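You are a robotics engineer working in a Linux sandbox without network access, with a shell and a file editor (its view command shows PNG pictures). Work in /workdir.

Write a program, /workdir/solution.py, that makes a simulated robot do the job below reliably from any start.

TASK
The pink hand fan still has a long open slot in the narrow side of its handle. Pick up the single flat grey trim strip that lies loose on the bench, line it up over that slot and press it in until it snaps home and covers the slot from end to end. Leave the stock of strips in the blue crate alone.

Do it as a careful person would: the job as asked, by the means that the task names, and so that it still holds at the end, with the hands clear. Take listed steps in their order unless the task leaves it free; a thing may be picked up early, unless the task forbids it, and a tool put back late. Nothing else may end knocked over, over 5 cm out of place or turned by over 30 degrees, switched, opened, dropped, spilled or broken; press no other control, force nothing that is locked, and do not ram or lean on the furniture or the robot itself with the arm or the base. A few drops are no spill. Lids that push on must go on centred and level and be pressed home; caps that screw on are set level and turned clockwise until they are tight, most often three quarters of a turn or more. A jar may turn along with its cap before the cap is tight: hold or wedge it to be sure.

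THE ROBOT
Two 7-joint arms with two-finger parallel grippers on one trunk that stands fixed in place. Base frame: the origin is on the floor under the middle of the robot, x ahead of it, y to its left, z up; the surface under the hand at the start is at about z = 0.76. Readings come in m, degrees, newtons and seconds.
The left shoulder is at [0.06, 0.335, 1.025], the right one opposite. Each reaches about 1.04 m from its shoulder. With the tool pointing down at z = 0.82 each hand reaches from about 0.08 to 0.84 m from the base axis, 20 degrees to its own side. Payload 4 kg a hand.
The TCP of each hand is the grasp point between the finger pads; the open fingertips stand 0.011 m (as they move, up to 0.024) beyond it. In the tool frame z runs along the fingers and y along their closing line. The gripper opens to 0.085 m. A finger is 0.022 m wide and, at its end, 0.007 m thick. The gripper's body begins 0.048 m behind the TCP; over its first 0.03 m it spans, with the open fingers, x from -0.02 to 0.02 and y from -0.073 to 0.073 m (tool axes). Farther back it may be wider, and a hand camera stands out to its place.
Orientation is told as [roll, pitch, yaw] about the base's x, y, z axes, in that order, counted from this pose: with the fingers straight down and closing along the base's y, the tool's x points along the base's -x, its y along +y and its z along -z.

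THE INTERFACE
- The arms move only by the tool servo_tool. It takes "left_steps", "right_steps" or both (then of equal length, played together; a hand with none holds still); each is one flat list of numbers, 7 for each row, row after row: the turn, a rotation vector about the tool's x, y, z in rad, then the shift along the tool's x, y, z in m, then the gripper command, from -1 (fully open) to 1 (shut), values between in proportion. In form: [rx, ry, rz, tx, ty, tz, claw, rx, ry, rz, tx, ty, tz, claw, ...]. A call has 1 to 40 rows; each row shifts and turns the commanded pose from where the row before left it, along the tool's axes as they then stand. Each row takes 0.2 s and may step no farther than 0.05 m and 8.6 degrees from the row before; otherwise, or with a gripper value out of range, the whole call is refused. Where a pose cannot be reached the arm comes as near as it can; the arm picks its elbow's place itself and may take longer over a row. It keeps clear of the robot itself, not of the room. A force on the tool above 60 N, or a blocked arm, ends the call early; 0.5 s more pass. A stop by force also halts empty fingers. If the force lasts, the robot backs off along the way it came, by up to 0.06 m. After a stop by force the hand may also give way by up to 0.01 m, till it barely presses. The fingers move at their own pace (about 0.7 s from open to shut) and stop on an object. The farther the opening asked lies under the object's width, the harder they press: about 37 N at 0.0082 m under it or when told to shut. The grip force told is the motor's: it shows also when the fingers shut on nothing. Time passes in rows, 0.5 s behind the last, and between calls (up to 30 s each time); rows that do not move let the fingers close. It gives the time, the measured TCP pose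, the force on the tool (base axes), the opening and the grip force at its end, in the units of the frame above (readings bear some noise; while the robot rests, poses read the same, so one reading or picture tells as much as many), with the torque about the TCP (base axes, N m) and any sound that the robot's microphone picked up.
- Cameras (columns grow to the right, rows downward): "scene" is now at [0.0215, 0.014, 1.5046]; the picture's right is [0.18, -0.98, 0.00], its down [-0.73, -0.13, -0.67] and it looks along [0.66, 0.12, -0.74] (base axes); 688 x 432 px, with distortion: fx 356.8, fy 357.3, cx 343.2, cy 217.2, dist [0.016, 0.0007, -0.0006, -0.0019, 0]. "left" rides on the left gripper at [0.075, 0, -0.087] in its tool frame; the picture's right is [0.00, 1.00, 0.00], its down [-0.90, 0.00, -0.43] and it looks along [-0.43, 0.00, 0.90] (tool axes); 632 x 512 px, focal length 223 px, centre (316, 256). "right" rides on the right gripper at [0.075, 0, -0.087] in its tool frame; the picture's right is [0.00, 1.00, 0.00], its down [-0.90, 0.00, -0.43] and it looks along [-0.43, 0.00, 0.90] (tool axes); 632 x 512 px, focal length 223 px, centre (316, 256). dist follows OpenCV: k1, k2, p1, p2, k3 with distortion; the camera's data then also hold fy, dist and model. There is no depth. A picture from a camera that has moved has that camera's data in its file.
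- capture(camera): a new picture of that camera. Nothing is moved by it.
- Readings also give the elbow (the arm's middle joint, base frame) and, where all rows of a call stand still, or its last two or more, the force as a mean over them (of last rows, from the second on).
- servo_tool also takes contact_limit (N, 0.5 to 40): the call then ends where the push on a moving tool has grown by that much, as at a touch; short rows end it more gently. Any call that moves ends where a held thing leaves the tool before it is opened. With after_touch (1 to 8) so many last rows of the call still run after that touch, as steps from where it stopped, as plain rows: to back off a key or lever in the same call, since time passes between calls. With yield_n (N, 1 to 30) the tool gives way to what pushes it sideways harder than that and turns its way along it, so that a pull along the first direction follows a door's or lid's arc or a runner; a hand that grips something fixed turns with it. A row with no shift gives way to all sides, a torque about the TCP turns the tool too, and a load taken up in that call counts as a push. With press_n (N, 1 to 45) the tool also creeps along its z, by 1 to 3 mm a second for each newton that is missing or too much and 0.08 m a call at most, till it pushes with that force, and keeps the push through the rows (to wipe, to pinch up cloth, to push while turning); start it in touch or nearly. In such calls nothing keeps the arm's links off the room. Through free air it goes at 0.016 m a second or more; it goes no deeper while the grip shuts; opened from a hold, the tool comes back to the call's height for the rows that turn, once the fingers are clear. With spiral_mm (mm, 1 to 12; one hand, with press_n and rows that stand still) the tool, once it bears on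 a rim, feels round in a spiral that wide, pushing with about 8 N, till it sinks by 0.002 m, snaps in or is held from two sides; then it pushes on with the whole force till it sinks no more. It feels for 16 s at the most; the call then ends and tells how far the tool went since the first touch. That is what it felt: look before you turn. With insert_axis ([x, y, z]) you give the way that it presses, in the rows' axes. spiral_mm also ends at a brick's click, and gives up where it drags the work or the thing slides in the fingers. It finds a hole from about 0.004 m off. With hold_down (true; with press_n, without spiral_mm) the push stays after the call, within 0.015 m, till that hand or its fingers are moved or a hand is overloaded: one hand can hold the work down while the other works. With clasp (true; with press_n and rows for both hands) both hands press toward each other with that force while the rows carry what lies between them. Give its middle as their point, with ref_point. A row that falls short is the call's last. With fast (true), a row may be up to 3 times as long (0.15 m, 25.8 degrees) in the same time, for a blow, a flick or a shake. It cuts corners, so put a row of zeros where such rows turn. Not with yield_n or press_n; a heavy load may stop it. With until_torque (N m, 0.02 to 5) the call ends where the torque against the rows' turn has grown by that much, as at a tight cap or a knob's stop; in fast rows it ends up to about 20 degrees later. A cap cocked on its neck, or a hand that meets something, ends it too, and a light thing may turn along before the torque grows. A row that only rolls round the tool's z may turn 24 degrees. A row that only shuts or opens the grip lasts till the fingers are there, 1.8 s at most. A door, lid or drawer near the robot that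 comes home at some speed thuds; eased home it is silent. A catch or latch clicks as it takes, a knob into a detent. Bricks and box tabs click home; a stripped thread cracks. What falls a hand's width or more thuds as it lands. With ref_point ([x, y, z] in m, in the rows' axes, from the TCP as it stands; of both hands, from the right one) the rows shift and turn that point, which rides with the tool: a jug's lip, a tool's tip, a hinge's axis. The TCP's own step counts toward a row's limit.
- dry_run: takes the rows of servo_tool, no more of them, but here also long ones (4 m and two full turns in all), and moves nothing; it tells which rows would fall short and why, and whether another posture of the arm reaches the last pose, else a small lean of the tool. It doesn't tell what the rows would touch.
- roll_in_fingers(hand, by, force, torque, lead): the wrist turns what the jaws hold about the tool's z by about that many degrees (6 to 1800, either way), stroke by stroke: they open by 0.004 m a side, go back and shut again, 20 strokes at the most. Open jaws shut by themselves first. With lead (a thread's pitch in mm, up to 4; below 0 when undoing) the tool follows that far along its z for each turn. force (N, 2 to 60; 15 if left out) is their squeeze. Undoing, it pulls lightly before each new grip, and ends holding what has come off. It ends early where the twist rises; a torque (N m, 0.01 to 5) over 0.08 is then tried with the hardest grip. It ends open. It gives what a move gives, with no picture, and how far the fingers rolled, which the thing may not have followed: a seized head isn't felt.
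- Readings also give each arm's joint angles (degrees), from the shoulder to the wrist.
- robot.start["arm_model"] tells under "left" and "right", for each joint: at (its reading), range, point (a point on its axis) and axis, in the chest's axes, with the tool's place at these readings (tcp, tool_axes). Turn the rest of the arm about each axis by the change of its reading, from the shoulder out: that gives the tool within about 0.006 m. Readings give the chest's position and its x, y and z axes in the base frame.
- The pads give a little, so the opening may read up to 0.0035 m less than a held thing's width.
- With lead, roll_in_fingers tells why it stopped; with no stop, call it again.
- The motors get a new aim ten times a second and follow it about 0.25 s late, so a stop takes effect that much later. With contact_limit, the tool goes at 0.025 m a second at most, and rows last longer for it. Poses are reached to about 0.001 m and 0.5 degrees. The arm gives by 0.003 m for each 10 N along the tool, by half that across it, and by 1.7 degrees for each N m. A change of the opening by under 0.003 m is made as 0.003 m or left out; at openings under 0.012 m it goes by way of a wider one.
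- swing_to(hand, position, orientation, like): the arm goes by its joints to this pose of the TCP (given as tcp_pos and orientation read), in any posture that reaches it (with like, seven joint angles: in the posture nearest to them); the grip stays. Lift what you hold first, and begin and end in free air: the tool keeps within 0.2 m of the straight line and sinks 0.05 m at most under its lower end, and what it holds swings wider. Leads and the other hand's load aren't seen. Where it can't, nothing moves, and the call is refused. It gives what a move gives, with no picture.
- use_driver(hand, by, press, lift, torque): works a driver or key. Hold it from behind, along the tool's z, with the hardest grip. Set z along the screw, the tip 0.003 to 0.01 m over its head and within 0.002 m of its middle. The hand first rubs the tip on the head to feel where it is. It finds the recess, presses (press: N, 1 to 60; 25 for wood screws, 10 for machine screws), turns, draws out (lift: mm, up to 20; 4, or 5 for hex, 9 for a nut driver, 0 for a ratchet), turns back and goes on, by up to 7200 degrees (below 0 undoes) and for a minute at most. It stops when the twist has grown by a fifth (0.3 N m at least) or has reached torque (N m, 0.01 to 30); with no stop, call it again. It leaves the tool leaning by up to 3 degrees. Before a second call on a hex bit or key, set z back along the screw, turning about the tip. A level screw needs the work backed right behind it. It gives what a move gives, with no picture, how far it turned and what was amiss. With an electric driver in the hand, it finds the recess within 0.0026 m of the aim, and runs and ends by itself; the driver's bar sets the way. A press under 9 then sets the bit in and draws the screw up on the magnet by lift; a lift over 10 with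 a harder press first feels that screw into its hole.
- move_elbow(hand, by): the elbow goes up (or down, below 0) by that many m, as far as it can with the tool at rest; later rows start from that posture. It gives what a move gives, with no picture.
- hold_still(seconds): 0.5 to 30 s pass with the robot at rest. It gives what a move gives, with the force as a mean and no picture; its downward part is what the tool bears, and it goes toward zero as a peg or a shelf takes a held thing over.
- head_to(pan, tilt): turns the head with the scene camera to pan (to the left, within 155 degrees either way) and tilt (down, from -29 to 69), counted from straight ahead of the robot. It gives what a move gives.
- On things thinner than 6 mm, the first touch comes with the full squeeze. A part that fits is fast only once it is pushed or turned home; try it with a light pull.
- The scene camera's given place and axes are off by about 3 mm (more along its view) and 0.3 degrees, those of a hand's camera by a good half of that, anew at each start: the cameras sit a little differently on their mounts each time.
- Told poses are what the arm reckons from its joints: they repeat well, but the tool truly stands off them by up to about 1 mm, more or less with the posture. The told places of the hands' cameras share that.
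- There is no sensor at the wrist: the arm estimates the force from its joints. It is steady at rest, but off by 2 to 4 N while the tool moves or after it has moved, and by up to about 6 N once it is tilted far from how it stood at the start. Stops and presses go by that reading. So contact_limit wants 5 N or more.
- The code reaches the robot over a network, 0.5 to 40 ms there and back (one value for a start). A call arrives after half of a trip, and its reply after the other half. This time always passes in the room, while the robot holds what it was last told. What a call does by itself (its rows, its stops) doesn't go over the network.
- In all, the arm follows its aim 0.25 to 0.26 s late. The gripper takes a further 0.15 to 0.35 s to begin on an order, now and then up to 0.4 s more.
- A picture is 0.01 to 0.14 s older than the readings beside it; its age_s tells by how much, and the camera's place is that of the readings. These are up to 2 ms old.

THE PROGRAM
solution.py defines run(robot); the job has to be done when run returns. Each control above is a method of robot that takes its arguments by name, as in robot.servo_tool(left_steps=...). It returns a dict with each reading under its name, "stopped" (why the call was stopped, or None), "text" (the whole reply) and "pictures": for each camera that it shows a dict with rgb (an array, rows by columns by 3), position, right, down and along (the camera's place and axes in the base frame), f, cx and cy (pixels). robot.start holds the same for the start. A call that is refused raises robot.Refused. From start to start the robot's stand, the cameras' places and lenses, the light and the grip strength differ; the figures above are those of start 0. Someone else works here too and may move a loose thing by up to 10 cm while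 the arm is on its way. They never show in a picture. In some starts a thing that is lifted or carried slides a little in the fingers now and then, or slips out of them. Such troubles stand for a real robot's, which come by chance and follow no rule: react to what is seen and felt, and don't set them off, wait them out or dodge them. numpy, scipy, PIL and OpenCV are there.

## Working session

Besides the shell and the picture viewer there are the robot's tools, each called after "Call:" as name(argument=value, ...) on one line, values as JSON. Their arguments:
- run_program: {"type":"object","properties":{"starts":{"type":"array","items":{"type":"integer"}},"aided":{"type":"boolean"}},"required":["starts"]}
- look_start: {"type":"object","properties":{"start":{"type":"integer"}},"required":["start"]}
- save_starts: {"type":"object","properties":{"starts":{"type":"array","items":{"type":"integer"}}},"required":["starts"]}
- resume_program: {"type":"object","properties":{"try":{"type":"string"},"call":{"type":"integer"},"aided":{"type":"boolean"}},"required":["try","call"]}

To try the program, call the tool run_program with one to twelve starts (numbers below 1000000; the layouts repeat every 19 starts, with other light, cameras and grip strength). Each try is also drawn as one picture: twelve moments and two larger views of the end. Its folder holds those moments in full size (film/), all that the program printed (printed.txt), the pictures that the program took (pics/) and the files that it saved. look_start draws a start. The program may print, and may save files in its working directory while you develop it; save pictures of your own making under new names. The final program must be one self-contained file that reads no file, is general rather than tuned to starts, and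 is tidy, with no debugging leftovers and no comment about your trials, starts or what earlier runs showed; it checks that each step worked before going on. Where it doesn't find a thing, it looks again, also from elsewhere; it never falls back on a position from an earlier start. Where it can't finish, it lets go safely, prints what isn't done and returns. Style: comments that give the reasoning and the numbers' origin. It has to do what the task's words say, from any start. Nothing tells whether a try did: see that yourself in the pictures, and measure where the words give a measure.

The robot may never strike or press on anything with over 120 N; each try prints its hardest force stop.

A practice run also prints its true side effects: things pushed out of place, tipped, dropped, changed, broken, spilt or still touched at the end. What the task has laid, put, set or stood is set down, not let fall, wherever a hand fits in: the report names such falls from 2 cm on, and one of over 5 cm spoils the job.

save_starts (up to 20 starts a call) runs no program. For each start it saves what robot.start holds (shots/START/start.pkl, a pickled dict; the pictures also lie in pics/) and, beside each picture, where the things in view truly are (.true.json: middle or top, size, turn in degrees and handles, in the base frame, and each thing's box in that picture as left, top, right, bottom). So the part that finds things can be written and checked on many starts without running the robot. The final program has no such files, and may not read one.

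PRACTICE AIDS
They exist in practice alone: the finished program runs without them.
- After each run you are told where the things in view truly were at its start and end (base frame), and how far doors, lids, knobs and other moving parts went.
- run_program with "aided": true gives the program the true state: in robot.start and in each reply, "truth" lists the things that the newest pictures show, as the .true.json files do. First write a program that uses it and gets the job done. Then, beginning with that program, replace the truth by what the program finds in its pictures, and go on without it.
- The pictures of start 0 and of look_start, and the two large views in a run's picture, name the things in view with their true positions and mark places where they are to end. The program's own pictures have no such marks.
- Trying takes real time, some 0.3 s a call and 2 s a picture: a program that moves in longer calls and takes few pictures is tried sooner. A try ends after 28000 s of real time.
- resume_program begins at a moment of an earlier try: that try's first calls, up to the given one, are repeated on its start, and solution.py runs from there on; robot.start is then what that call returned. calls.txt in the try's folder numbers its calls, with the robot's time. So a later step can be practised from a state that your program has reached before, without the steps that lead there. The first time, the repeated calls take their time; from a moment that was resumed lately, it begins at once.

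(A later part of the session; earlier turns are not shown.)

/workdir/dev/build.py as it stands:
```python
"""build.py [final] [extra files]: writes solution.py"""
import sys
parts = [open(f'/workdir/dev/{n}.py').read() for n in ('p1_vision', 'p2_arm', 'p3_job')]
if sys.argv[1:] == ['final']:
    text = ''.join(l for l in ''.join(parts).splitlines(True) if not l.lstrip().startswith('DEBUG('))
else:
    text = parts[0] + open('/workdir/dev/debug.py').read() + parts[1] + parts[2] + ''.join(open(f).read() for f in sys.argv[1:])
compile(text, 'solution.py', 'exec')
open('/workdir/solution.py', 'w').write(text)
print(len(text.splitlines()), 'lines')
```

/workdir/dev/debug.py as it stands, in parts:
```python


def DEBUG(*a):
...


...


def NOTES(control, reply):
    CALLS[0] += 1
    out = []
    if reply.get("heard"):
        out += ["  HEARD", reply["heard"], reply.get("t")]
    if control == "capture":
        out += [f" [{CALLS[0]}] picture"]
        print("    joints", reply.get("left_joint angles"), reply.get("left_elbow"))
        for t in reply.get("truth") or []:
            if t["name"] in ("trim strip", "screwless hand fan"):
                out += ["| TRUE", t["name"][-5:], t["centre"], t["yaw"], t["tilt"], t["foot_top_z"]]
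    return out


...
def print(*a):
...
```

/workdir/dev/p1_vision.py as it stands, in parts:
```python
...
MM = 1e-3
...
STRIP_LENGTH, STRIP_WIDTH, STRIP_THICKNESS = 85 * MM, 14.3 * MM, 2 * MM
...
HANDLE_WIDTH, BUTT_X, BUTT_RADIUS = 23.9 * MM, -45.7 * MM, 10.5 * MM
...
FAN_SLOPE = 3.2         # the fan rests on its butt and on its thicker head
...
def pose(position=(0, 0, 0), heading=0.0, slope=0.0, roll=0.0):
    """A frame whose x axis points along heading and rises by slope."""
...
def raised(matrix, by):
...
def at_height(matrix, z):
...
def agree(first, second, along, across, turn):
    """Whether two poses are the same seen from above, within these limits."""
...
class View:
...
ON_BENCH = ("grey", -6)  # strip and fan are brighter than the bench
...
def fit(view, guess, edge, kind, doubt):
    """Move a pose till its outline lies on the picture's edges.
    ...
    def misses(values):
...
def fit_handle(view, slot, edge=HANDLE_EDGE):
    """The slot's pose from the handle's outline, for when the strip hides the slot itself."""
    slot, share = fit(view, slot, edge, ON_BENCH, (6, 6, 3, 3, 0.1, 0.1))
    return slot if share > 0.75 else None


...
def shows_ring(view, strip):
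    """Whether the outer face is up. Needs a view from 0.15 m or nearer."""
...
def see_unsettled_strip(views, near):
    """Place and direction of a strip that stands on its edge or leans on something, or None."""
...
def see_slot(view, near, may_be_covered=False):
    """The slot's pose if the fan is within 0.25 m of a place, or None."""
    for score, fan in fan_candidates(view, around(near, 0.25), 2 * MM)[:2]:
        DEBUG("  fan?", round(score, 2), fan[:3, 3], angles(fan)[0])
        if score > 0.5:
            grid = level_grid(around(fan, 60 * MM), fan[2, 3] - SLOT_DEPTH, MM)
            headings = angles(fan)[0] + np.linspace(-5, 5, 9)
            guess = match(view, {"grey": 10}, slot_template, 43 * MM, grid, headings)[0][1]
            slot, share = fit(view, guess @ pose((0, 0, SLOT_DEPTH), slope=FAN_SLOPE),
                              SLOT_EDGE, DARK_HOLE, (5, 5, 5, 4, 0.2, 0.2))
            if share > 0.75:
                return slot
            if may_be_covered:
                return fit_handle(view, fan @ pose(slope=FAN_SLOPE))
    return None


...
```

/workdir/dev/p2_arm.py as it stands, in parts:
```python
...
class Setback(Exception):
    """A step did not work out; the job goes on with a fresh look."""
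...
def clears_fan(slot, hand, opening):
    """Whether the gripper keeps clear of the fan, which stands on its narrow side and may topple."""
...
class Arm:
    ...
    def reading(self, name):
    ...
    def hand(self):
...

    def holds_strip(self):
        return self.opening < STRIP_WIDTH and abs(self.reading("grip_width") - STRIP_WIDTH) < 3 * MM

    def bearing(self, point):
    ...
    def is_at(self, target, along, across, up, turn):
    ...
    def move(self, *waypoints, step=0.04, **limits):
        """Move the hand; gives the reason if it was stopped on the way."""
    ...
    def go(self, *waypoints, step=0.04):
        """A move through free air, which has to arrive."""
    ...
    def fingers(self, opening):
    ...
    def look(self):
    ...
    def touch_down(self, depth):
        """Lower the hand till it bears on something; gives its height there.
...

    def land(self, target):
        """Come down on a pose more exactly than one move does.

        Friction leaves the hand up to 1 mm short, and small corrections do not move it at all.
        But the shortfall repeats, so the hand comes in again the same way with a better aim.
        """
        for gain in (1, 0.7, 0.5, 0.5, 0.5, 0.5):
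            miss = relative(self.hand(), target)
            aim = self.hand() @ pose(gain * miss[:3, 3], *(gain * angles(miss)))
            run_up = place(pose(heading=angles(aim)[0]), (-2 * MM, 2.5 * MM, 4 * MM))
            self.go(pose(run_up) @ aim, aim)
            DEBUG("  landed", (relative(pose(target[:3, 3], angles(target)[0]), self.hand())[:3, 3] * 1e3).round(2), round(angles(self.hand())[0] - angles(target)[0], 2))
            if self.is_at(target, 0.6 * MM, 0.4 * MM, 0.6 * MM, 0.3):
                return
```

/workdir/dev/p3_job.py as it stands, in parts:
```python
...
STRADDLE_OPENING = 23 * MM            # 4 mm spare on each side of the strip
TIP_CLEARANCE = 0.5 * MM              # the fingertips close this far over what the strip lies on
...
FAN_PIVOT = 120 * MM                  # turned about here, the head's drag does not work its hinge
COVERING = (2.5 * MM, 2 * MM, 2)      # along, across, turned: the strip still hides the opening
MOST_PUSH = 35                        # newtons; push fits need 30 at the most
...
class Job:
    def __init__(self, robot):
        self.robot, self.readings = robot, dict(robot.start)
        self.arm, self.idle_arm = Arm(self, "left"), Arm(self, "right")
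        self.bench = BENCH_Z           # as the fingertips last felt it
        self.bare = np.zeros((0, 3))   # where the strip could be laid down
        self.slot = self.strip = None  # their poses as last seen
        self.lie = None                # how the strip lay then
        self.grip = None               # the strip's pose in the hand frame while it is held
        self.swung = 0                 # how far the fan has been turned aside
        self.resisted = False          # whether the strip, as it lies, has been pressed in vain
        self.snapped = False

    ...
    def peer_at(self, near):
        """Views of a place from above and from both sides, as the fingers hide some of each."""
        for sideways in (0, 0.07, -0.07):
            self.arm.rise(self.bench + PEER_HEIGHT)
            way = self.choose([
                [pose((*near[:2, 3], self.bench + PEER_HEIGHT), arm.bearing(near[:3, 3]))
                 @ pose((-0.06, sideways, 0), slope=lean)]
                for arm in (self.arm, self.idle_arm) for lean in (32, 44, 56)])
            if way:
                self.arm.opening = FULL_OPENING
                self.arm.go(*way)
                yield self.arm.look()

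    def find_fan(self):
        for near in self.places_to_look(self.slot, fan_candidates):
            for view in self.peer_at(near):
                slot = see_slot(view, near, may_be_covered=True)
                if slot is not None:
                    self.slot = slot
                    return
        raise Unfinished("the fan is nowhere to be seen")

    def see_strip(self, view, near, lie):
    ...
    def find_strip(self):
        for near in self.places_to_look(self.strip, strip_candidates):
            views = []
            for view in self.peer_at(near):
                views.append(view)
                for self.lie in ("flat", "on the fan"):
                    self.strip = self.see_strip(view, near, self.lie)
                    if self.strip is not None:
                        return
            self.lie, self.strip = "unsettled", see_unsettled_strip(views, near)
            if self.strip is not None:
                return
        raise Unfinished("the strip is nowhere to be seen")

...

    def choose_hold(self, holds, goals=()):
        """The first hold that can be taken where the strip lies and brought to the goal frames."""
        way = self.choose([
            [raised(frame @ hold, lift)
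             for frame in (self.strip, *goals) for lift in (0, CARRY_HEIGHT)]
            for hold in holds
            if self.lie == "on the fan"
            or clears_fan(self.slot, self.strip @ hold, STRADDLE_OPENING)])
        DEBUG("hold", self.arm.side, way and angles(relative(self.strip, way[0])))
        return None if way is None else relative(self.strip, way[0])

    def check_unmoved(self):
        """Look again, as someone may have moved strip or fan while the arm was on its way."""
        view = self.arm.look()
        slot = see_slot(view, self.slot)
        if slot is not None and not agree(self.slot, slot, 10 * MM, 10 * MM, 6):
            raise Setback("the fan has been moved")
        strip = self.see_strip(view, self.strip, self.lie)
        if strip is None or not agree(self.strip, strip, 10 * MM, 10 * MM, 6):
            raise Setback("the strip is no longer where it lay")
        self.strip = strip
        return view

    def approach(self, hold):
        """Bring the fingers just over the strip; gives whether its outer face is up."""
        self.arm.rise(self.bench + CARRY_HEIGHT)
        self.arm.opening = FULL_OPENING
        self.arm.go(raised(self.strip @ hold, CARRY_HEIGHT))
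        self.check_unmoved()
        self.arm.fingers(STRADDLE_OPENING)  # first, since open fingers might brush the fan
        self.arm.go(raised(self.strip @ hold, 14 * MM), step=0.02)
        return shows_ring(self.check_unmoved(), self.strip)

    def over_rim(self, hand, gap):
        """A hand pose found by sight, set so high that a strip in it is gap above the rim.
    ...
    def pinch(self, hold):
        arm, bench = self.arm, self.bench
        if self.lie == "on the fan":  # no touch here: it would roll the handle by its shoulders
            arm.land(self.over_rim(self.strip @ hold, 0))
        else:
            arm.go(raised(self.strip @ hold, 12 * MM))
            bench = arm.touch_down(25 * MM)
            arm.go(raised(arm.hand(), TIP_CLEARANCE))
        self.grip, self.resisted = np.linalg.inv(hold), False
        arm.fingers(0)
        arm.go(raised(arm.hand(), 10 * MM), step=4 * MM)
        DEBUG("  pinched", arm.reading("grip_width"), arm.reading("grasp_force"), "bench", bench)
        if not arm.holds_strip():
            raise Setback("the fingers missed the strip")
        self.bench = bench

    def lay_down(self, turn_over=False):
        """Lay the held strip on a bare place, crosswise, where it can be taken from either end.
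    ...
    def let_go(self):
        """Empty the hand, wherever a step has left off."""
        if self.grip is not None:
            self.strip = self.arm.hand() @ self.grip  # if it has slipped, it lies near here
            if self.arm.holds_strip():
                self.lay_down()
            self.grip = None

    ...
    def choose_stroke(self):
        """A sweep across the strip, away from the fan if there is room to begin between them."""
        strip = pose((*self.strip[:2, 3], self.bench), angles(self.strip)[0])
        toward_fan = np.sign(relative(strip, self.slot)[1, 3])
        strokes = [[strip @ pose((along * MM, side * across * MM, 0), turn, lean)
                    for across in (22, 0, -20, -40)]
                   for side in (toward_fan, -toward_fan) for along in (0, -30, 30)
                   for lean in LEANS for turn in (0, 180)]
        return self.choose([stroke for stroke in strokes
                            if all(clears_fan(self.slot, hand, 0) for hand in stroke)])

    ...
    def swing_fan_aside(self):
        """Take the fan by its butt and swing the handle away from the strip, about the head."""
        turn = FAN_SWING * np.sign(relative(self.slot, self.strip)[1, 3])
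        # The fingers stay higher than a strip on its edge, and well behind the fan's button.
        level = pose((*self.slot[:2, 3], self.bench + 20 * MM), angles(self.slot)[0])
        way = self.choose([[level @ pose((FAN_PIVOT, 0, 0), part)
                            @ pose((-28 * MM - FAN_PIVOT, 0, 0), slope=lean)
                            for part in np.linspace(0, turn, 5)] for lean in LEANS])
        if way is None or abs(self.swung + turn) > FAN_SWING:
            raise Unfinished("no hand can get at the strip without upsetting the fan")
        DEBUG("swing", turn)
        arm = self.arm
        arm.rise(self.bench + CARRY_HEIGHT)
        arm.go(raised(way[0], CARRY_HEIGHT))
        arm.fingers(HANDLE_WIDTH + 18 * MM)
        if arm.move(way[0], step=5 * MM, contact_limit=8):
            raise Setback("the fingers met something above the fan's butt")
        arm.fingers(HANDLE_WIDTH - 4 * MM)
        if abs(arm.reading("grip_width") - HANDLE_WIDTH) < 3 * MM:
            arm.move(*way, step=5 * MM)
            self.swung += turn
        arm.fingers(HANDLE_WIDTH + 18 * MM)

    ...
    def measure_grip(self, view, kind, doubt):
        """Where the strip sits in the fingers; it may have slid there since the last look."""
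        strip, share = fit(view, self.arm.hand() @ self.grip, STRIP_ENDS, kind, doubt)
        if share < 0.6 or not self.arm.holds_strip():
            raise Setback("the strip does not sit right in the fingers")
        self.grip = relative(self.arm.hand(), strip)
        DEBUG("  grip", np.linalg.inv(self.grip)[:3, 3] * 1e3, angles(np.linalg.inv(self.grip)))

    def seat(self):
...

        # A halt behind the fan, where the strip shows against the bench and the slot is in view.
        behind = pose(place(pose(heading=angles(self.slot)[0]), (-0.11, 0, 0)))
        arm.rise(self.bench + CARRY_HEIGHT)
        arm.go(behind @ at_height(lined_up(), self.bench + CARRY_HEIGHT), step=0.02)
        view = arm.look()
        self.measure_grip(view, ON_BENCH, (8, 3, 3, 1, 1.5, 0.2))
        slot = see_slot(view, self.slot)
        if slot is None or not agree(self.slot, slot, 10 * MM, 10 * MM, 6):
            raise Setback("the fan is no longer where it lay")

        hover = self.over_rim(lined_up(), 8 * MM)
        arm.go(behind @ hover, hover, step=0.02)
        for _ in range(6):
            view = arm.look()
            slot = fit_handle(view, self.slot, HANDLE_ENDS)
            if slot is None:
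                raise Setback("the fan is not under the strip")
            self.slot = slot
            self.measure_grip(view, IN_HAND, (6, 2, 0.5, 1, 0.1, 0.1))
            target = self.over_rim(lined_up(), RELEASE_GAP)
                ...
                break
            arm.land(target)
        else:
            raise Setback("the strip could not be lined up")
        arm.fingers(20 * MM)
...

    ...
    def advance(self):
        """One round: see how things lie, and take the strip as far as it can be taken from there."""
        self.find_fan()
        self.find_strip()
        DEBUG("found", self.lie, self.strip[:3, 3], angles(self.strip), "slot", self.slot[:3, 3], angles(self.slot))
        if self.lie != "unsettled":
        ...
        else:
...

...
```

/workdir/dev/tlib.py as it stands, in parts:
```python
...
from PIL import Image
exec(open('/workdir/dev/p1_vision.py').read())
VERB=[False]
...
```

```bash
cd /workdir && python3 - <<'E'
def sub(f,a,b):
    s=open(f).read(); assert s.count(a)==1,(f,a,s.count(a)); open(f,'w').write(s.replace(a,b))
V,A,J='dev/p1_vision.py','dev/p2_arm.py','dev/p3_job.py'
sub(V,'''    slot, share = fit(view, slot, edge, ON_BENCH, (6, 6, 3, 3, 0.1, 0.1))
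    return slot if share > 0.75 else None
''','''    slot, share = fit(view, slot, edge, ON_BENCH, (6, 6, 0.7, 3, 0.1, 0.1))
    return slot if share > 0.65 else None  # a strip lying across it hides up to a quarter
''')
sub(V,'''            if share > 0.75:
                return slot
            if may_be_covered:
                return fit_handle(view, fan @ pose(slope=FAN_SLOPE))
''','''            if share > 0.85 and abs(slot[2, 3] - fan[2, 3]) < 10 * MM:
                return slot
            if may_be_covered:
                return fit_handle(view, at_height(fan, near[2, 3]) @ pose(slope=FAN_SLOPE))
''')
sub(A,'''    def land(self, target):''','''    def land(self, target, *limits):''')
sub(A,'''            if self.is_at(target, 0.6 * MM, 0.4 * MM, 0.6 * MM, 0.3):''','''            if self.is_at(target, *limits):''')
sub(A,'''        """Come down on a pose more exactly than one move does.
''','''        """Come down on a pose within the limits of is_at, more exactly than one move does.
''')
sub(A,'''    def holds_strip(self):
        return self.opening < STRIP_WIDTH and abs(self.reading("grip_width") - STRIP_WIDTH) < 3 * MM
''','''    def holds(self, width):
        return self.opening < width and abs(self.reading("grip_width") - width) < 2.5 * MM
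''')
sub(J,'''            arm.land(target)
''','''            arm.land(target, 0.6 * MM, 0.4 * MM, 0.6 * MM, 0.3)
''')
sub(J,'''        if share < 0.6 or not self.arm.holds_strip():''','''        if share < 0.6 or not self.arm.holds(STRIP_WIDTH):''')
sub(J,'''        if abs(arm.reading("grip_width") - HANDLE_WIDTH) < 3 * MM:''','''        if arm.holds(HANDLE_WIDTH):''')
sub(J,'''            if self.arm.holds_strip():
                self.lay_down()
''','''            if self.arm.opening == 0 and self.arm.reading("grip_width") > STRIP_THICKNESS / 2:
                self.lay_down()
''')
sub(J,'''        arm, bench = self.arm, self.bench
        if self.lie == "on the fan":  # no touch here: it would roll the handle by its shoulders
            arm.land(self.over_rim(self.strip @ hold, 0))
        else:
            arm.go(raised(self.strip @ hold, 12 * MM))
            bench = arm.touch_down(25 * MM)
            arm.go(raised(arm.hand(), TIP_CLEARANCE))
        self.grip, self.resisted = np.linalg.inv(hold), False
        arm.fingers(0)
        arm.go(raised(arm.hand(), 10 * MM), step=4 * MM)
        DEBUG("  pinched", arm.reading("grip_width"), arm.reading("grasp_force"), "bench", bench)
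        if not arm.holds_strip():
            raise Setback("the fingers missed the strip")
        self.bench = bench
''','''        arm, bench, hand = self.arm, self.bench, self.strip @ hold
        if self.lie == "on the fan":
            # Feeling for the rim would roll the handle by its round shoulders, and fingers that
            # close too low drag the fan. So they begin high and go lower after each miss.
            gap = (0.9 - 0.4 * self.misses(hand)) * MM
            arm.land(self.over_rim(hand, gap), 1.5 * MM, MM, 0.25 * MM, 1)
        else:
            arm.go(raised(hand, 12 * MM))
            bench = arm.touch_down(25 * MM)
            arm.go(raised(arm.hand(), TIP_CLEARANCE))
        self.resisted = False
        arm.fingers(9 * MM)  # too wide to catch hold of a cable, or of the strip turned on edge
        DEBUG("  pinched", arm.reading("grip_width"), arm.reading("grasp_force"), "bench", bench)
        if not arm.holds(STRIP_WIDTH):
            self.missed.append(hand)
            arm.fingers(STRADDLE_OPENING)
            raise Setback("the fingers missed the strip")
        self.bench, self.grip = bench, np.linalg.inv(hold)
        arm.fingers(0)
        arm.go(raised(arm.hand(), 10 * MM), step=4 * MM)
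''')
sub(J,'''            if self.lie == "on the fan"
            or clears_fan(self.slot, self.strip @ hold, STRADDLE_OPENING)])
''','''            if self.misses(self.strip @ hold) < 3
            and (self.lie == "on the fan"
                 or clears_fan(self.slot, self.strip @ hold, STRADDLE_OPENING))])
''')
sub(J,'''    def choose_hold(self, holds, goals=()):''','''    def misses(self, hand):
        return sum(agree(missed, hand, 10 * MM, 10 * MM, 10) for missed in self.missed)

    def choose_hold(self, holds, goals=()):''')
sub(J,'''        self.swung = 0  ''','''        self.missed = []               # hand poses at which a pinch came up empty
        self.swung = 0  ''')
sub(J,'''    def check_unmoved(self):
        """Look again, as someone may have moved strip or fan while the arm was on its way."""
        view = self.arm.look()
        slot = see_slot(view, self.slot)
        if slot is not None and not agree(self.slot, slot, 10 * MM, 10 * MM, 6):
            raise Setback("the fan has been moved")
        strip = self.see_strip(view, self.strip, self.lie)
        if strip is None or not agree(self.strip, strip, 10 * MM, 10 * MM, 6):
            raise Setback("the strip is no longer where it lay")
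        self.strip = strip
        return view

    def approach(self, hold):
        """Bring the fingers just over the strip; gives whether its outer face is up."""
''','''    def check_strip(self):
        view = self.arm.look()
        strip = self.see_strip(view, self.strip, self.lie)
        if strip is None or not agree(self.strip, strip, *UNMOVED):
            raise Setback("the strip is no longer where it lay")
        self.strip = strip
        return view

    def approach(self, hold):
        """Bring the fingers just over the strip; gives whether its outer face is up.

        The camera checks on the way, as someone may have moved strip or fan in the meantime.
        """
''')
sub(J,'''        self.check_unmoved()
        self.arm.fingers''','''        slot = see_slot(self.check_strip(), self.slot)
        if slot is not None and not agree(self.slot, slot, *UNMOVED):
            raise Setback("the fan has been moved")
        self.arm.fingers''')
sub(J,'shows_ring(self.check_unmoved(), self.strip)','shows_ring(self.check_strip(), self.strip)')
sub(J,'''        if slot is None or not agree(self.slot, slot, 10 * MM, 10 * MM, 6):''','''        if slot is None or not agree(self.slot, slot, *UNMOVED):''')
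sub(J,'''COVERING = (2.5''','''UNMOVED = (10 * MM, 10 * MM, 6)       # along, across, turned: twice what two views differ by
COVERING = (2.5''')
sub(J,'''                for self.lie in ("flat", "on the fan"):
                    self.strip = self.see_strip(view, near, self.lie)
                    if self.strip is not None:
                        return
            self.lie, self.strip = "unsettled", see_unsettled_strip(views, near)
            if self.strip is not None:
                return
''','''                for lie in ("flat", "on the fan"):
                    strip = self.see_strip(view, near, lie)
                    if strip is not None:
                        return lie, strip
            strip = see_unsettled_strip(views, near)
            if strip is not None:
                return "unsettled", strip
''')
sub(J,'''                if slot is not None:
                    self.slot = slot
                    return
''','''                if slot is not None:
                    return slot
''')
sub(J,'''        self.find_fan()
        self.find_strip()
''','''        self.slot = self.find_fan()
        self.lie, self.strip = self.find_strip()
''')
sub(J,'''                self.arm.go(*way)
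                yield''','''                self.arm.move(*way)  # a view from short of the pose serves as well
                yield''')
sub(J,'''for across in (22, 0, -20, -40)]''','''for across in (22, 0, -22)]''')
sub('dev/debug.py','''        print("    joints", reply.get("left_joint angles"), reply.get("left_elbow"))
''','')
E
cat > dev/s_rim.py <<'E'
DROPS = 4
def SCENARIO(rng):
    return rng.uniform(-25, 14), rng.uniform(-5, 5), rng.uniform(5, 9), rng.normal(0, 8), rng.uniform(-8, 8)
E
python3 dev/build.py dev/x_drop.py dev/s_rim.py
```

```text
1028 lines
```

Call:
run_program(starts=[0,1,2,5,10,12], aided=true)

```text
start 0: the program ran to its end; ended at 542 s after 298 calls; force stops 0; side effects: none; picture: runs/029_start0/film.png
truly, at the start (base frame, m): screwless hand fan middle [0.813, -0.079, 0.783], turned -18.0 degrees; trim strip middle [0.72, 0.05, 0.761], turned -90.0 degrees; charging cable middle [0.814, -0.17, 0.763]; red work block middle [0.85, -0.3, 0.775], turned -88.0 degrees
truly, at the end (base frame, m): screwless hand fan middle [0.806, -0.11, 0.783], turned 1.0 degrees
truly, parts that move: fan head turns from 0 (shut) to 80 (open) degrees: 0 at the start, 0 to 3.1 on the way, 2.1 at the end; fan button slides from 0 (shut) to 1 (open) mm: -0 at the start, -0 to -0 on the way, -0 at the end; driver bit turns from 0 (shut) to 360 (open) degrees: -0 at the start, -0 to -0 on the way, -0 at the end
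DROP [-1.5  3.8  5.1  7.1  4. ]
Looking again: dropped on purpose
DROP [-4.4 -4.2  5.3 -6.8 -2. ]
Looking again: dropped on purpose
DROP [ 8.9  4.8  8.6  3.2 -3.7]
Looking again: dropped on purpose
DROP [-11.9   0.6   8.2  -5.7   2.3]
Looking again: dropped on purpose
Looking again: the fingers missed the strip
Looking again: the fingers missed the strip
Looking again: the fingers missed the strip
Looking again: the fingers missed the strip
Looking again: the fingers missed the strip
Looking again: the fingers missed the strip
swing 21.0
Looking again: the fingers missed the strip
Looking again: the fingers missed the strip
Looking again: the fingers missed the strip
Looking again: the fingers missed the strip
Looking again: the fingers missed the strip
Looking again: the fingers missed the strip
swing -21.0
swing 21.0
Not done: the strip is not pressed into the slot, because no hand can get at the strip without upsetting the fan

start 1: the program ran to its end; ended at 333 s after 189 calls; force stops 0; side effects: none; picture: runs/029_start1/film.png
truly, at the start (base frame, m): screwless hand fan middle [0.713, -0.079, 0.783], turned -18.0 degrees; charging cable middle [0.714, -0.17, 0.763]; trim strip middle [0.62, 0.05, 0.761], turned -90.0 degrees; red work block middle [0.75, -0.3, 0.775], turned -88.0 degrees; small screwdriver middle [0.791, -0.375, 0.764], turned -78.0 degrees; fan head middle [0.797, -0.106, 0.788], turned to 0.0 degrees (shut 0.0, open 80.0); driver bit middle [0.653, -0.511, 0.777], turned to -0.0 degrees (shut 0.0, open 360.0); charging plug middle [0.81, -0.171, 0.765], turned -91.0 degrees
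truly, at the end (base frame, m): screwless hand fan middle [0.709, -0.085, 0.783], turned -13.0 degrees; driver bit middle [0.653, -0.511, 0.777], turned to -0.0 degrees (shut 0.0, open 360.0); small screw middle [0.658, -0.357, 0.761], turned 30.0 degrees
truly, parts that move: fan head turns from 0 (shut) to 80 (open) degrees: 0 at the start, 0 to 0.4 on the way, 0.4 at the end; driver bit turns from 0 (shut) to 360 (open) degrees: -0 at the start, -0 to -0 on the way, -0 at the end; fan button slides from 0 (shut) to 1 (open) mm: -0 at the start, -0 to -0 on the way, -0 at the end
DROP [ 8.6 -0.1  6.7  5.7  3.9]
Looking again: dropped on purpose
DROP [-19.4  -2.4   7.1  10.   -6.9]
Looking again: dropped on purpose
Looking again: the fingers missed the strip
Looking again: the fingers missed the strip
Looking again: the fingers missed the strip
lay down False [0.49   0.09   0.7704]
DROP [-3.6  3.8  8.9  0.7  7.8]
Looking again: dropped on purpose
Looking again: the fingers missed the strip
Looking again: the fingers missed the strip
Done: the strip has snapped home and covers the slot.

start 2: the program ran to its end; ended at 227 s after 143 calls; force stops 0; side effects: none; picture: runs/029_start2/film.png
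truly, at the start (base frame, m): screwless hand fan middle [0.763, -0.079, 0.783], turned -18.0 degrees; charging cable middle [0.764, -0.17, 0.763]; trim strip middle [0.67, 0.05, 0.761], turned -90.0 degrees; red work block middle [0.8, -0.3, 0.775], turned -88.0 degrees; fan head middle [0.847, -0.106, 0.788], turned to 0.0 degrees (shut 0.0, open 80.0); charging plug middle [0.86, -0.171, 0.765], turned -91.0 degrees; driver bit middle [0.703, -0.511, 0.777], turned to -0.0 degrees (shut 0.0, open 360.0)
truly, at the end (base frame, m): screwless hand fan middle [0.762, -0.08, 0.783], turned -17.0 degrees; driver bit middle [0.703, -0.511, 0.777], turned to -0.0 degrees (shut 0.0, open 360.0); small screw middle [0.708, -0.357, 0.761], turned 30.0 degrees
truly, parts that move: fan head turns from 0 (shut) to 80 (open) degrees: 0 at the start, 0 to 0 on the way, 0 at the end; driver bit turns from 0 (shut) to 360 (open) degrees: -0 at the start, -0 to -0 on the way, -0 at the end; fan button slides from 0 (shut) to 1 (open) mm: -0 at the start, -0 to -0 on the way, -0 at the end
DROP [-24.1   4.3   5.3  -3.   -1.9]
Looking again: dropped on purpose
DROP [-19.7  -2.    6.6  -4.8  -2.5]
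Looking again: dropped on purpose
Looking again: the fingers missed the strip
DROP [-20.6  -4.7   6.7  -0.6   4.9]
Looking again: dropped on purpose
DROP [ 8.9  2.2  5.9 10.   4.6]
Looking again: dropped on purpose
Done: the strip has snapped home and covers the slot.

start 5: the program ran to its end; ended at 304 s after 146 calls; force stops 0; side effects: none; picture: runs/029_start5/film.png
truly, at the start (base frame, m): screwless hand fan middle [0.763, -0.079, 0.783], turned -18.0 degrees; trim strip middle [0.67, 0.05, 0.761], turned -90.0 degrees; charging cable middle [0.764, -0.17, 0.763]; red work block middle [0.8, -0.3, 0.775], turned -88.0 degrees; driver bit middle [0.703, -0.511, 0.777], turned to -0.0 degrees (shut 0.0, open 360.0); small screwdriver middle [0.841, -0.375, 0.764], turned -78.0 degrees
truly, at the end (base frame, m): screwless hand fan middle [0.762, -0.076, 0.783], turned -13.0 degrees; driver bit middle [0.703, -0.511, 0.777], turned to -0.0 degrees (shut 0.0, open 360.0)
truly, parts that move: driver bit turns from 0 (shut) to 360 (open) degrees: -0 at the start, -0 to -0 on the way, -0 at the end; fan head turns from 0 (shut) to 80 (open) degrees: 0 at the start, 0 to 0.2 on the way, 0.2 at the end; fan button slides from 0 (shut) to 1 (open) mm: -0 at the start, -0 to -0 on the way, -0 at the end
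DROP [-1.3  4.7  7.8 12.8 -4.1]
Looking again: dropped on purpose
DROP [-18.6  -0.1   6.9 -11.7  -7.6]
Looking again: dropped on purpose
DROP [-19.4  -1.6   8.8   1.6  -6.1]
Looking again: dropped on purpose
Looking again: the fingers missed the strip
Looking again: the fingers missed the strip
Looking again: the fingers missed the strip
Not done: the strip is not pressed into the slot, because the strip is nowhere to be seen

start 10: the program ran to its end; ended at 353 s after 182 calls; force stops 0; side effects: none; picture: runs/029_start10/film.png
truly, at the start (base frame, m): screwless hand fan middle [0.713, -0.079, 0.783], turned -18.0 degrees; trim strip middle [0.62, 0.05, 0.761], turned -90.0 degrees
truly, at the end (base frame, m): screwless hand fan middle [0.713, -0.078, 0.783], turned -18.0 degrees; driver bit middle [0.653, -0.511, 0.777], turned to -0.0 degrees (shut 0.0, open 360.0)
truly, parts that move: driver bit turns from 0 (shut) to 360 (open) degrees: -0 at the start, -0 to -0 on the way, -0 at the end; fan head turns from 0 (shut) to 80 (open) degrees: 0 at the start, 0 to 0.2 on the way, 0.2 at the end; fan button slides from 0 (shut) to 1 (open) mm: -0 at the start, -0 to -0 on the way, -0 at the end
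DROP [-13.3   2.4   5.3   2.7  -7.6]
Looking again: dropped on purpose
DROP [-20.2   0.2   7.6  -5.7   4.7]
Looking again: dropped on purpose
DROP [-5.2 -4.4  8.2  7.5 -4. ]
Looking again: dropped on purpose
Looking again: the fingers missed the strip
Looking again: the fingers missed the strip
DROP [10.3  1.3  7.1 10.1 -4.3]
Looking again: dropped on purpose
Looking again: the strip is no longer where it lay
Looking again: the strip is no longer where it lay
Looking again: the strip is no longer where it lay
Not done: the strip is not pressed into the slot, because the strip is nowhere to be seen

start 12: the program ran to its end; ended at 329 s after 198 calls; force stops 0; side effects: none; picture: runs/029_start12/film.png
truly, at the start (base frame, m): screwless hand fan middle [0.813, -0.079, 0.783], turned -18.0 degrees; trim strip middle [0.72, 0.05, 0.761], turned -90.0 degrees; charging cable middle [0.814, -0.17, 0.763]
truly, at the end (base frame, m): screwless hand fan middle [0.814, -0.071, 0.783], turned -23.0 degrees
truly, parts that move: fan head turns from 0 (shut) to 80 (open) degrees: 0 at the start, 0 to 0.2 on the way, 0.2 at the end; fan button slides from 0 (shut) to 1 (open) mm: -0 at the start, -0 to -0 on the way, -0 at the end; driver bit turns from 0 (shut) to 360 (open) degrees: -0 at the start, -0 to -0 on the way, -0 at the end
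DROP [ 1.7 -4.5  5.5  2.3 -0.8]
Looking again: dropped on purpose
Looking again: the strip did not snap in
Looking again: stopped in row 3 (left hand): the held thing left the tool; the commanded pose is now the measured one
Looking again: the fingers missed the strip
Looking again: the fingers missed the strip
DROP [-5.8 -4.3  7.6 -2.4 -2.3]
Looking again: dropped on purpose
DROP [-18.   -1.    8.5  -3.5   3.1]
Looking again: dropped on purpose
Looking again: the fingers missed the strip
DROP [ 0.7  3.4  7.3  3.7 -0.8]
Looking again: dropped on purpose
Done: the strip has snapped home and covers the slot.
```

```bash
cd /workdir && cat > dev/t_pinches.py <<'E'
import sys,re,glob,numpy as np
for d in sorted(glob.glob(f'runs/{sys.argv[1]}_start*')):
    print(d); last=None; landed=None; hold=None; lie=None
    for l in open(d+'/log.txt'):
        m=re.search(r'd fan \[(.*?)\] (\S+) .*strip \[(.*?)\] (\S+) (\S+) \[(.*?)\]',l)
        if m:
            f=np.array(eval(m[1])); fy=float(m[2]); s=np.array(eval(m[3])); c,sn=np.cos(np.radians(fy)),np.sin(np.radians(fy)); dd=(s-f)*1e3
            last='x %5.1f y %5.1f z %.3f yaw %4.0f tilt %3s [%s] fan %s %s'%(c*dd[0]+sn*dd[1]+11.5,-sn*dd[0]+c*dd[1],s[2],float(m[4])-fy,m[5],m[6],m[1][:13],fy)
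        if l.startswith('found'): lie=l[6:12]
        if l.startswith('hold'): hold=l.strip()[5:]
        if 'landed' in l: landed=l.split('landed')[1].strip()
        if 'pinched' in l and lie=='on the': print('  ',last,'|',hold,'|',landed,'|',' '.join(l.split()[1:3]),l.split()[-1][:6])
E
python3 dev/t_pinches.py 029
```

```text
runs/029_start0
   x  -1.4 y   7.4 z 0.804 yaw    9 tilt   3 [0.8, 0.807] fan 0.813, -0.079 -18.0 | left [ 0. 32. -0.] | [-0.16  0.32 -0.07] 0.18 | 0.0144 17.8 0.7599
   x  -4.6 y  -2.1 z 0.804 yaw   -8 tilt   3 [0.8, 0.807] fan 0.813, -0.079 -18.0 | left [ 0. 32. -0.] | [ 0.14 -0.48 -0.22] 0.01 | 0.0144 17.3 0.7599
   x   7.4 y   6.0 z 0.804 yaw    5 tilt   3 [0.801, 0.808] fan 0.813, -0.079 -18.0 | left [ 0. 32. -0.] | [ 0.03 -0.11  0.03] -0.07 | 0.0128 15.9 0.7599
   x   7.4 y  -0.3 z 0.803 yaw    0 tilt   5 [0.798, 0.808] fan 0.813, -0.079 -18.0 | left [-0. 32. -0.] | [-0.63  0.66 -0.09] -0.04 | 0.008 0.1 0.7599
   x   8.0 y   1.0 z 0.803 yaw    0 tilt   5 [0.798, 0.808] fan 0.813, -0.079 -18.0 | left [-0. 32. -0.] | [ 0.69  0.39 -0.25] 0.05 | 0.006 3.1 0.7599
   x   8.0 y   1.0 z 0.803 yaw   -1 tilt   5 [0.798, 0.808] fan 0.813, -0.078 -18.0 | left [-0. 32.  0.] | [ 0.06  0.26 -0.02] 0.05 | 0.0088 0.2 0.7599
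   x   7.1 y   0.6 z 0.803 yaw    1 tilt   5 [0.798, 0.808] fan 0.813, -0.078 -19.0 | left [-0. 50.  0.] | [ 0.47  0.05 -0.25] -0.4 | 0.0088 0.1 0.7599
   x   7.1 y   0.6 z 0.803 yaw    1 tilt   5 [0.798, 0.808] fan 0.813, -0.078 -19.0 | left [ 0. 50.  0.] | [-0.19  0.44  0.19] -0.39 | 0.01 0.0 0.7599
   x   7.1 y   0.6 z 0.803 yaw    1 tilt   5 [0.798, 0.808] fan 0.813, -0.078 -19.0 | left [ 0. 50.  0.] | [-0.71 -0.12 -0.19] 0.15 | 0.008 0.0 0.7599
   x   7.5 y   0.2 z 0.803 yaw   -1 tilt   5 [0.798, 0.808] fan 0.809, -0.114 3.0 | left [ 0. 38. -0.] | [0.02 0.01 0.02] 0.77 | 0.0028 0.1 0.7599
   x   6.5 y  -0.8 z 0.803 yaw    0 tilt   5 [0.798, 0.808] fan 0.809, -0.114 2.0 | left [-0. 38.  0.] | [-0.28  0.77 -0.22] -0.13 | 0.0104 0.6 0.7599
   x   6.5 y   0.3 z 0.803 yaw    0 tilt   5 [0.798, 0.808] fan 0.809, -0.115 3.0 | left [-0. 38.  0.] | [-0.04  0.49 -0.22] -0.04 | 0.0052 0.6 0.7599
   x   6.5 y   0.2 z 0.803 yaw    0 tilt   5 [0.798, 0.808] fan 0.808, -0.113 2.0 | left [ 0. 50. -0.] | [0.3  0.96 0.12] -0.5 | 0.0088 0.0 0.7599
   x   6.5 y   0.2 z 0.803 yaw    0 tilt   5 [0.798, 0.808] fan 0.808, -0.113 2.0 | left [ 0. 50.  0.] | [0.71 0.17 0.68] 0.27 | 0.0088 0.0 0.7599
   x   6.5 y   0.2 z 0.803 yaw    0 tilt   5 [0.798, 0.808] fan 0.808, -0.113 2.0 | left [-0. 50.  0.] | [ 0.02 -0.43 -0.15] -0.26 | 0.0092 0.2 0.7599
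runs/029_start1
   x   6.7 y  -1.5 z 0.804 yaw    1 tilt   3 [0.801, 0.808] fan 0.713, -0.079 -18.0 | left [-0. 32. -0.] | [-0.37  0.09 -0.24] 0.39 | 0.0145 23.5 0.7604
   x -19.8 y  -3.9 z 0.803 yaw    8 tilt   3 [0.799, 0.806] fan 0.713, -0.079 -18.0 | left [ 0. 32. -0.] | [-0.09  0.37 -0.13] 0.3 | 0.0073 0.1 0.7604
   x -20.1 y   0.2 z 0.802 yaw    0 tilt   1 [0.8, 0.804] fan 0.713, -0.079 -18.0 | left [ 0. 32. -0.] | [ 0.04 -0.79  0.14] -0.05 | 0.0053 0.1 0.7604
   x -18.3 y  -1.3 z 0.802 yaw    0 tilt   1 [0.8, 0.804] fan 0.711, -0.082 -16.0 | left [-0. 32. -0.] | [ 0.37 -0.11 -0.18] -0.01 | 0.01 0.1 0.7604
   x -17.4 y   0.5 z 0.802 yaw    0 tilt   1 [0.8, 0.804] fan 0.709, -0.085 -13.0 | left [-0. 50. -0.] | [-0.32 -0.59  0.07] -0.24 | 0.0145 21.5 0.7604
   x  -3.8 y  -0.5 z 0.803 yaw    0 tilt  11 [0.8, 0.807] fan 0.709, -0.085 -13.0 | left [-0. 32.  0.] | [ 0.3  -0.27 -0.03] 0.29 | 0.0088 0.0 0.7604
   x  -3.0 y   0.7 z 0.802 yaw   -1 tilt   2 [0.8, 0.805] fan 0.709, -0.085 -13.0 | left [-0. 32. -0.] | [0.48 0.43 0.56] 0.22 | 0.0095 0.1 0.7604
runs/029_start10
   x -12.8 y   3.7 z 0.803 yaw    2 tilt   3 [0.799, 0.807] fan 0.713, -0.079 -18.0 | left [ 0. 32.  0.] | [0.15 0.29 0.03] -0.09 | 0.0143 27.1 0.7597
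   x -22.6 y   4.7 z 0.802 yaw   -8 tilt   3 [0.799, 0.806] fan 0.713, -0.079 -18.0 | left [-0. 32. -0.] | [ 0.01  0.32 -0.05] -0.26 | 0.0143 26.5 0.7597
   x  -6.5 y  -2.7 z 0.803 yaw    4 tilt   3 [0.8, 0.807] fan 0.713, -0.079 -18.0 | left [ 0. 32. -0.] | [-0.68  0.15  0.12] 0.04 | 0.0087 1.7 0.7597
   x  -6.5 y   0.5 z 0.803 yaw    2 tilt  11 [0.8, 0.807] fan 0.713, -0.079 -18.0 | left [ 0. 32.  0.] | [0.15 0.41 0.25] 0.1 | 0.0087 0.1 0.7597
   x  -6.5 y   0.5 z 0.802 yaw    0 tilt   1 [0.8, 0.804] fan 0.713, -0.079 -18.0 | left [ 0. 32. -0.] | [-0.57  0.06 -0.2 ] 0.03 | 0.0136 23.7 0.7597
runs/029_start12
   x   3.3 y  -0.6 z 0.804 yaw    1 tilt   4 [0.8, 0.808] fan 0.813, -0.079 -18.0 | left [ 0. 32.  0.] | [ 0.05  0.91 -0.11] -0.02 | 0.0137 20.9 0.7598
   x   3.9 y   0.4 z 0.803 yaw    0 tilt   5 [0.798, 0.808] fan 0.813, -0.075 -20.0 | left [ 0. 32. -0.] | [-0.26  0.48 -0.14] -0.01 | 0.009 0.2 0.7598
   x   3.9 y   0.4 z 0.803 yaw    0 tilt   5 [0.798, 0.808] fan 0.813, -0.075 -20.0 | left [-0. 32.  0.] | [-0.42 -0.37 -0.15] -0.17 | 0.0043 0.1 0.7598
   x   3.0 y   0.1 z 0.803 yaw   -1 tilt   5 [0.798, 0.808] fan 0.813, -0.075 -20.0 | left [ 0. 32.  0.] | [ 0.58  0.91 -0.03] -0.11 | 0.0144 18.2 0.7598
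   x  -6.3 y  -4.0 z 0.803 yaw    2 tilt   3 [0.8, 0.807] fan 0.814, -0.072 -22.0 | left [-0. 32.  0.] | [-0.52  0.36  0.02] -0.37 | 0.0144 21.3 0.7598
   x -19.1 y  -1.6 z 0.803 yaw   -2 tilt   3 [0.799, 0.806] fan 0.814, -0.072 -22.0 | left [ 0. 32.  0.] | [ 0.11 -0.29 -0.12] -0.34 | 0.0082 0.1 0.7598
   x -18.6 y  -0.3 z 0.802 yaw    0 tilt   1 [0.8, 0.804] fan 0.814, -0.072 -22.0 | left [ 0. 32.  0.] | [-0.46 -0.32  0.08] 0.16 | 0.0148 21.3 0.7598
   x   1.4 y   3.3 z 0.803 yaw    6 tilt  10 [0.798, 0.809] fan 0.814, -0.07, -23.0 | left [ 0. 32.  0.] | [ 0.14  0.31 -0.09] -0.1 | 0.0144 18.5 0.7598
runs/029_start2
   x -24.2 y   6.3 z 0.802 yaw   -4 tilt   3 [0.799, 0.806] fan 0.763, -0.079 -18.0 | left [ 0. 32. -0.] | [ 0.27 -0.09  0.02] -0.18 | 0.0144 17.7 0.7598
   x -20.7 y   2.1 z 0.803 yaw    1 tilt   3 [0.799, 0.806] fan 0.763, -0.079 -18.0 | left [-0. 32.  0.] | [ 0.42 -0.13  0.56] 0.21 | 0.0062 0.0 0.7598
   x -21.1 y  -0.1 z 0.803 yaw    4 tilt   3 [0.799, 0.806] fan 0.763, -0.079 -18.0 | left [ 0. 32.  0.] | [-0.26 -0.13 -0.18] -0.42 | 0.0144 17.2 0.7598
   x -21.1 y  -3.2 z 0.803 yaw    4 tilt   3 [0.799, 0.806] fan 0.763, -0.079 -18.0 | left [-0. 32.  0.] | [-0.48 -0.18  0.  ] 0.14 | 0.0144 17.7 0.7598
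   x   8.1 y   4.2 z 0.804 yaw   10 tilt   3 [0.801, 0.808] fan 0.762, -0.08, -17.0 | left [-0. 32. -0.] | [-0.22  0.29 -0.1 ] -0.04 | 0.0144 17.6 0.7598
runs/029_start5
   x  -1.4 y   4.2 z 0.804 yaw   17 tilt   3 [0.8, 0.807] fan 0.763, -0.079 -18.0 | left [-0. 32. -0.] | [ 0.45 -0.59 -0.16] 0.49 | 0.0144 22.7 0.7598
   x -20.4 y   1.2 z 0.803 yaw  -11 tilt   3 [0.799, 0.806] fan 0.763, -0.079 -18.0 | left [-0. 32.  0.] | [ 0.16 -0.76 -0.1 ] 0.19 | 0.0144 28.8 0.7598
   x -18.5 y   1.8 z 0.803 yaw    0 tilt   3 [0.799, 0.806] fan 0.763, -0.079 -18.0 | left [-0. 32. -0.] | [0.23 0.81 0.08] 0.06 | 0.0088 0.1 0.7598
   x -18.9 y  -0.4 z 0.802 yaw    0 tilt   1 [0.8, 0.804] fan 0.763, -0.079 -18.0 | left [ 0. 32. -0.] | [0.16 0.37 0.05] 0.59 | 0.0099 0.1 0.7598
   x -17.6 y  -0.5 z 0.802 yaw    0 tilt   1 [0.8, 0.804] fan 0.762, -0.08, -17.0 | left [ 0. 32. -0.] | [0.22 0.28 0.01] -0.26 | 0.0048 5.9 0.7598
```

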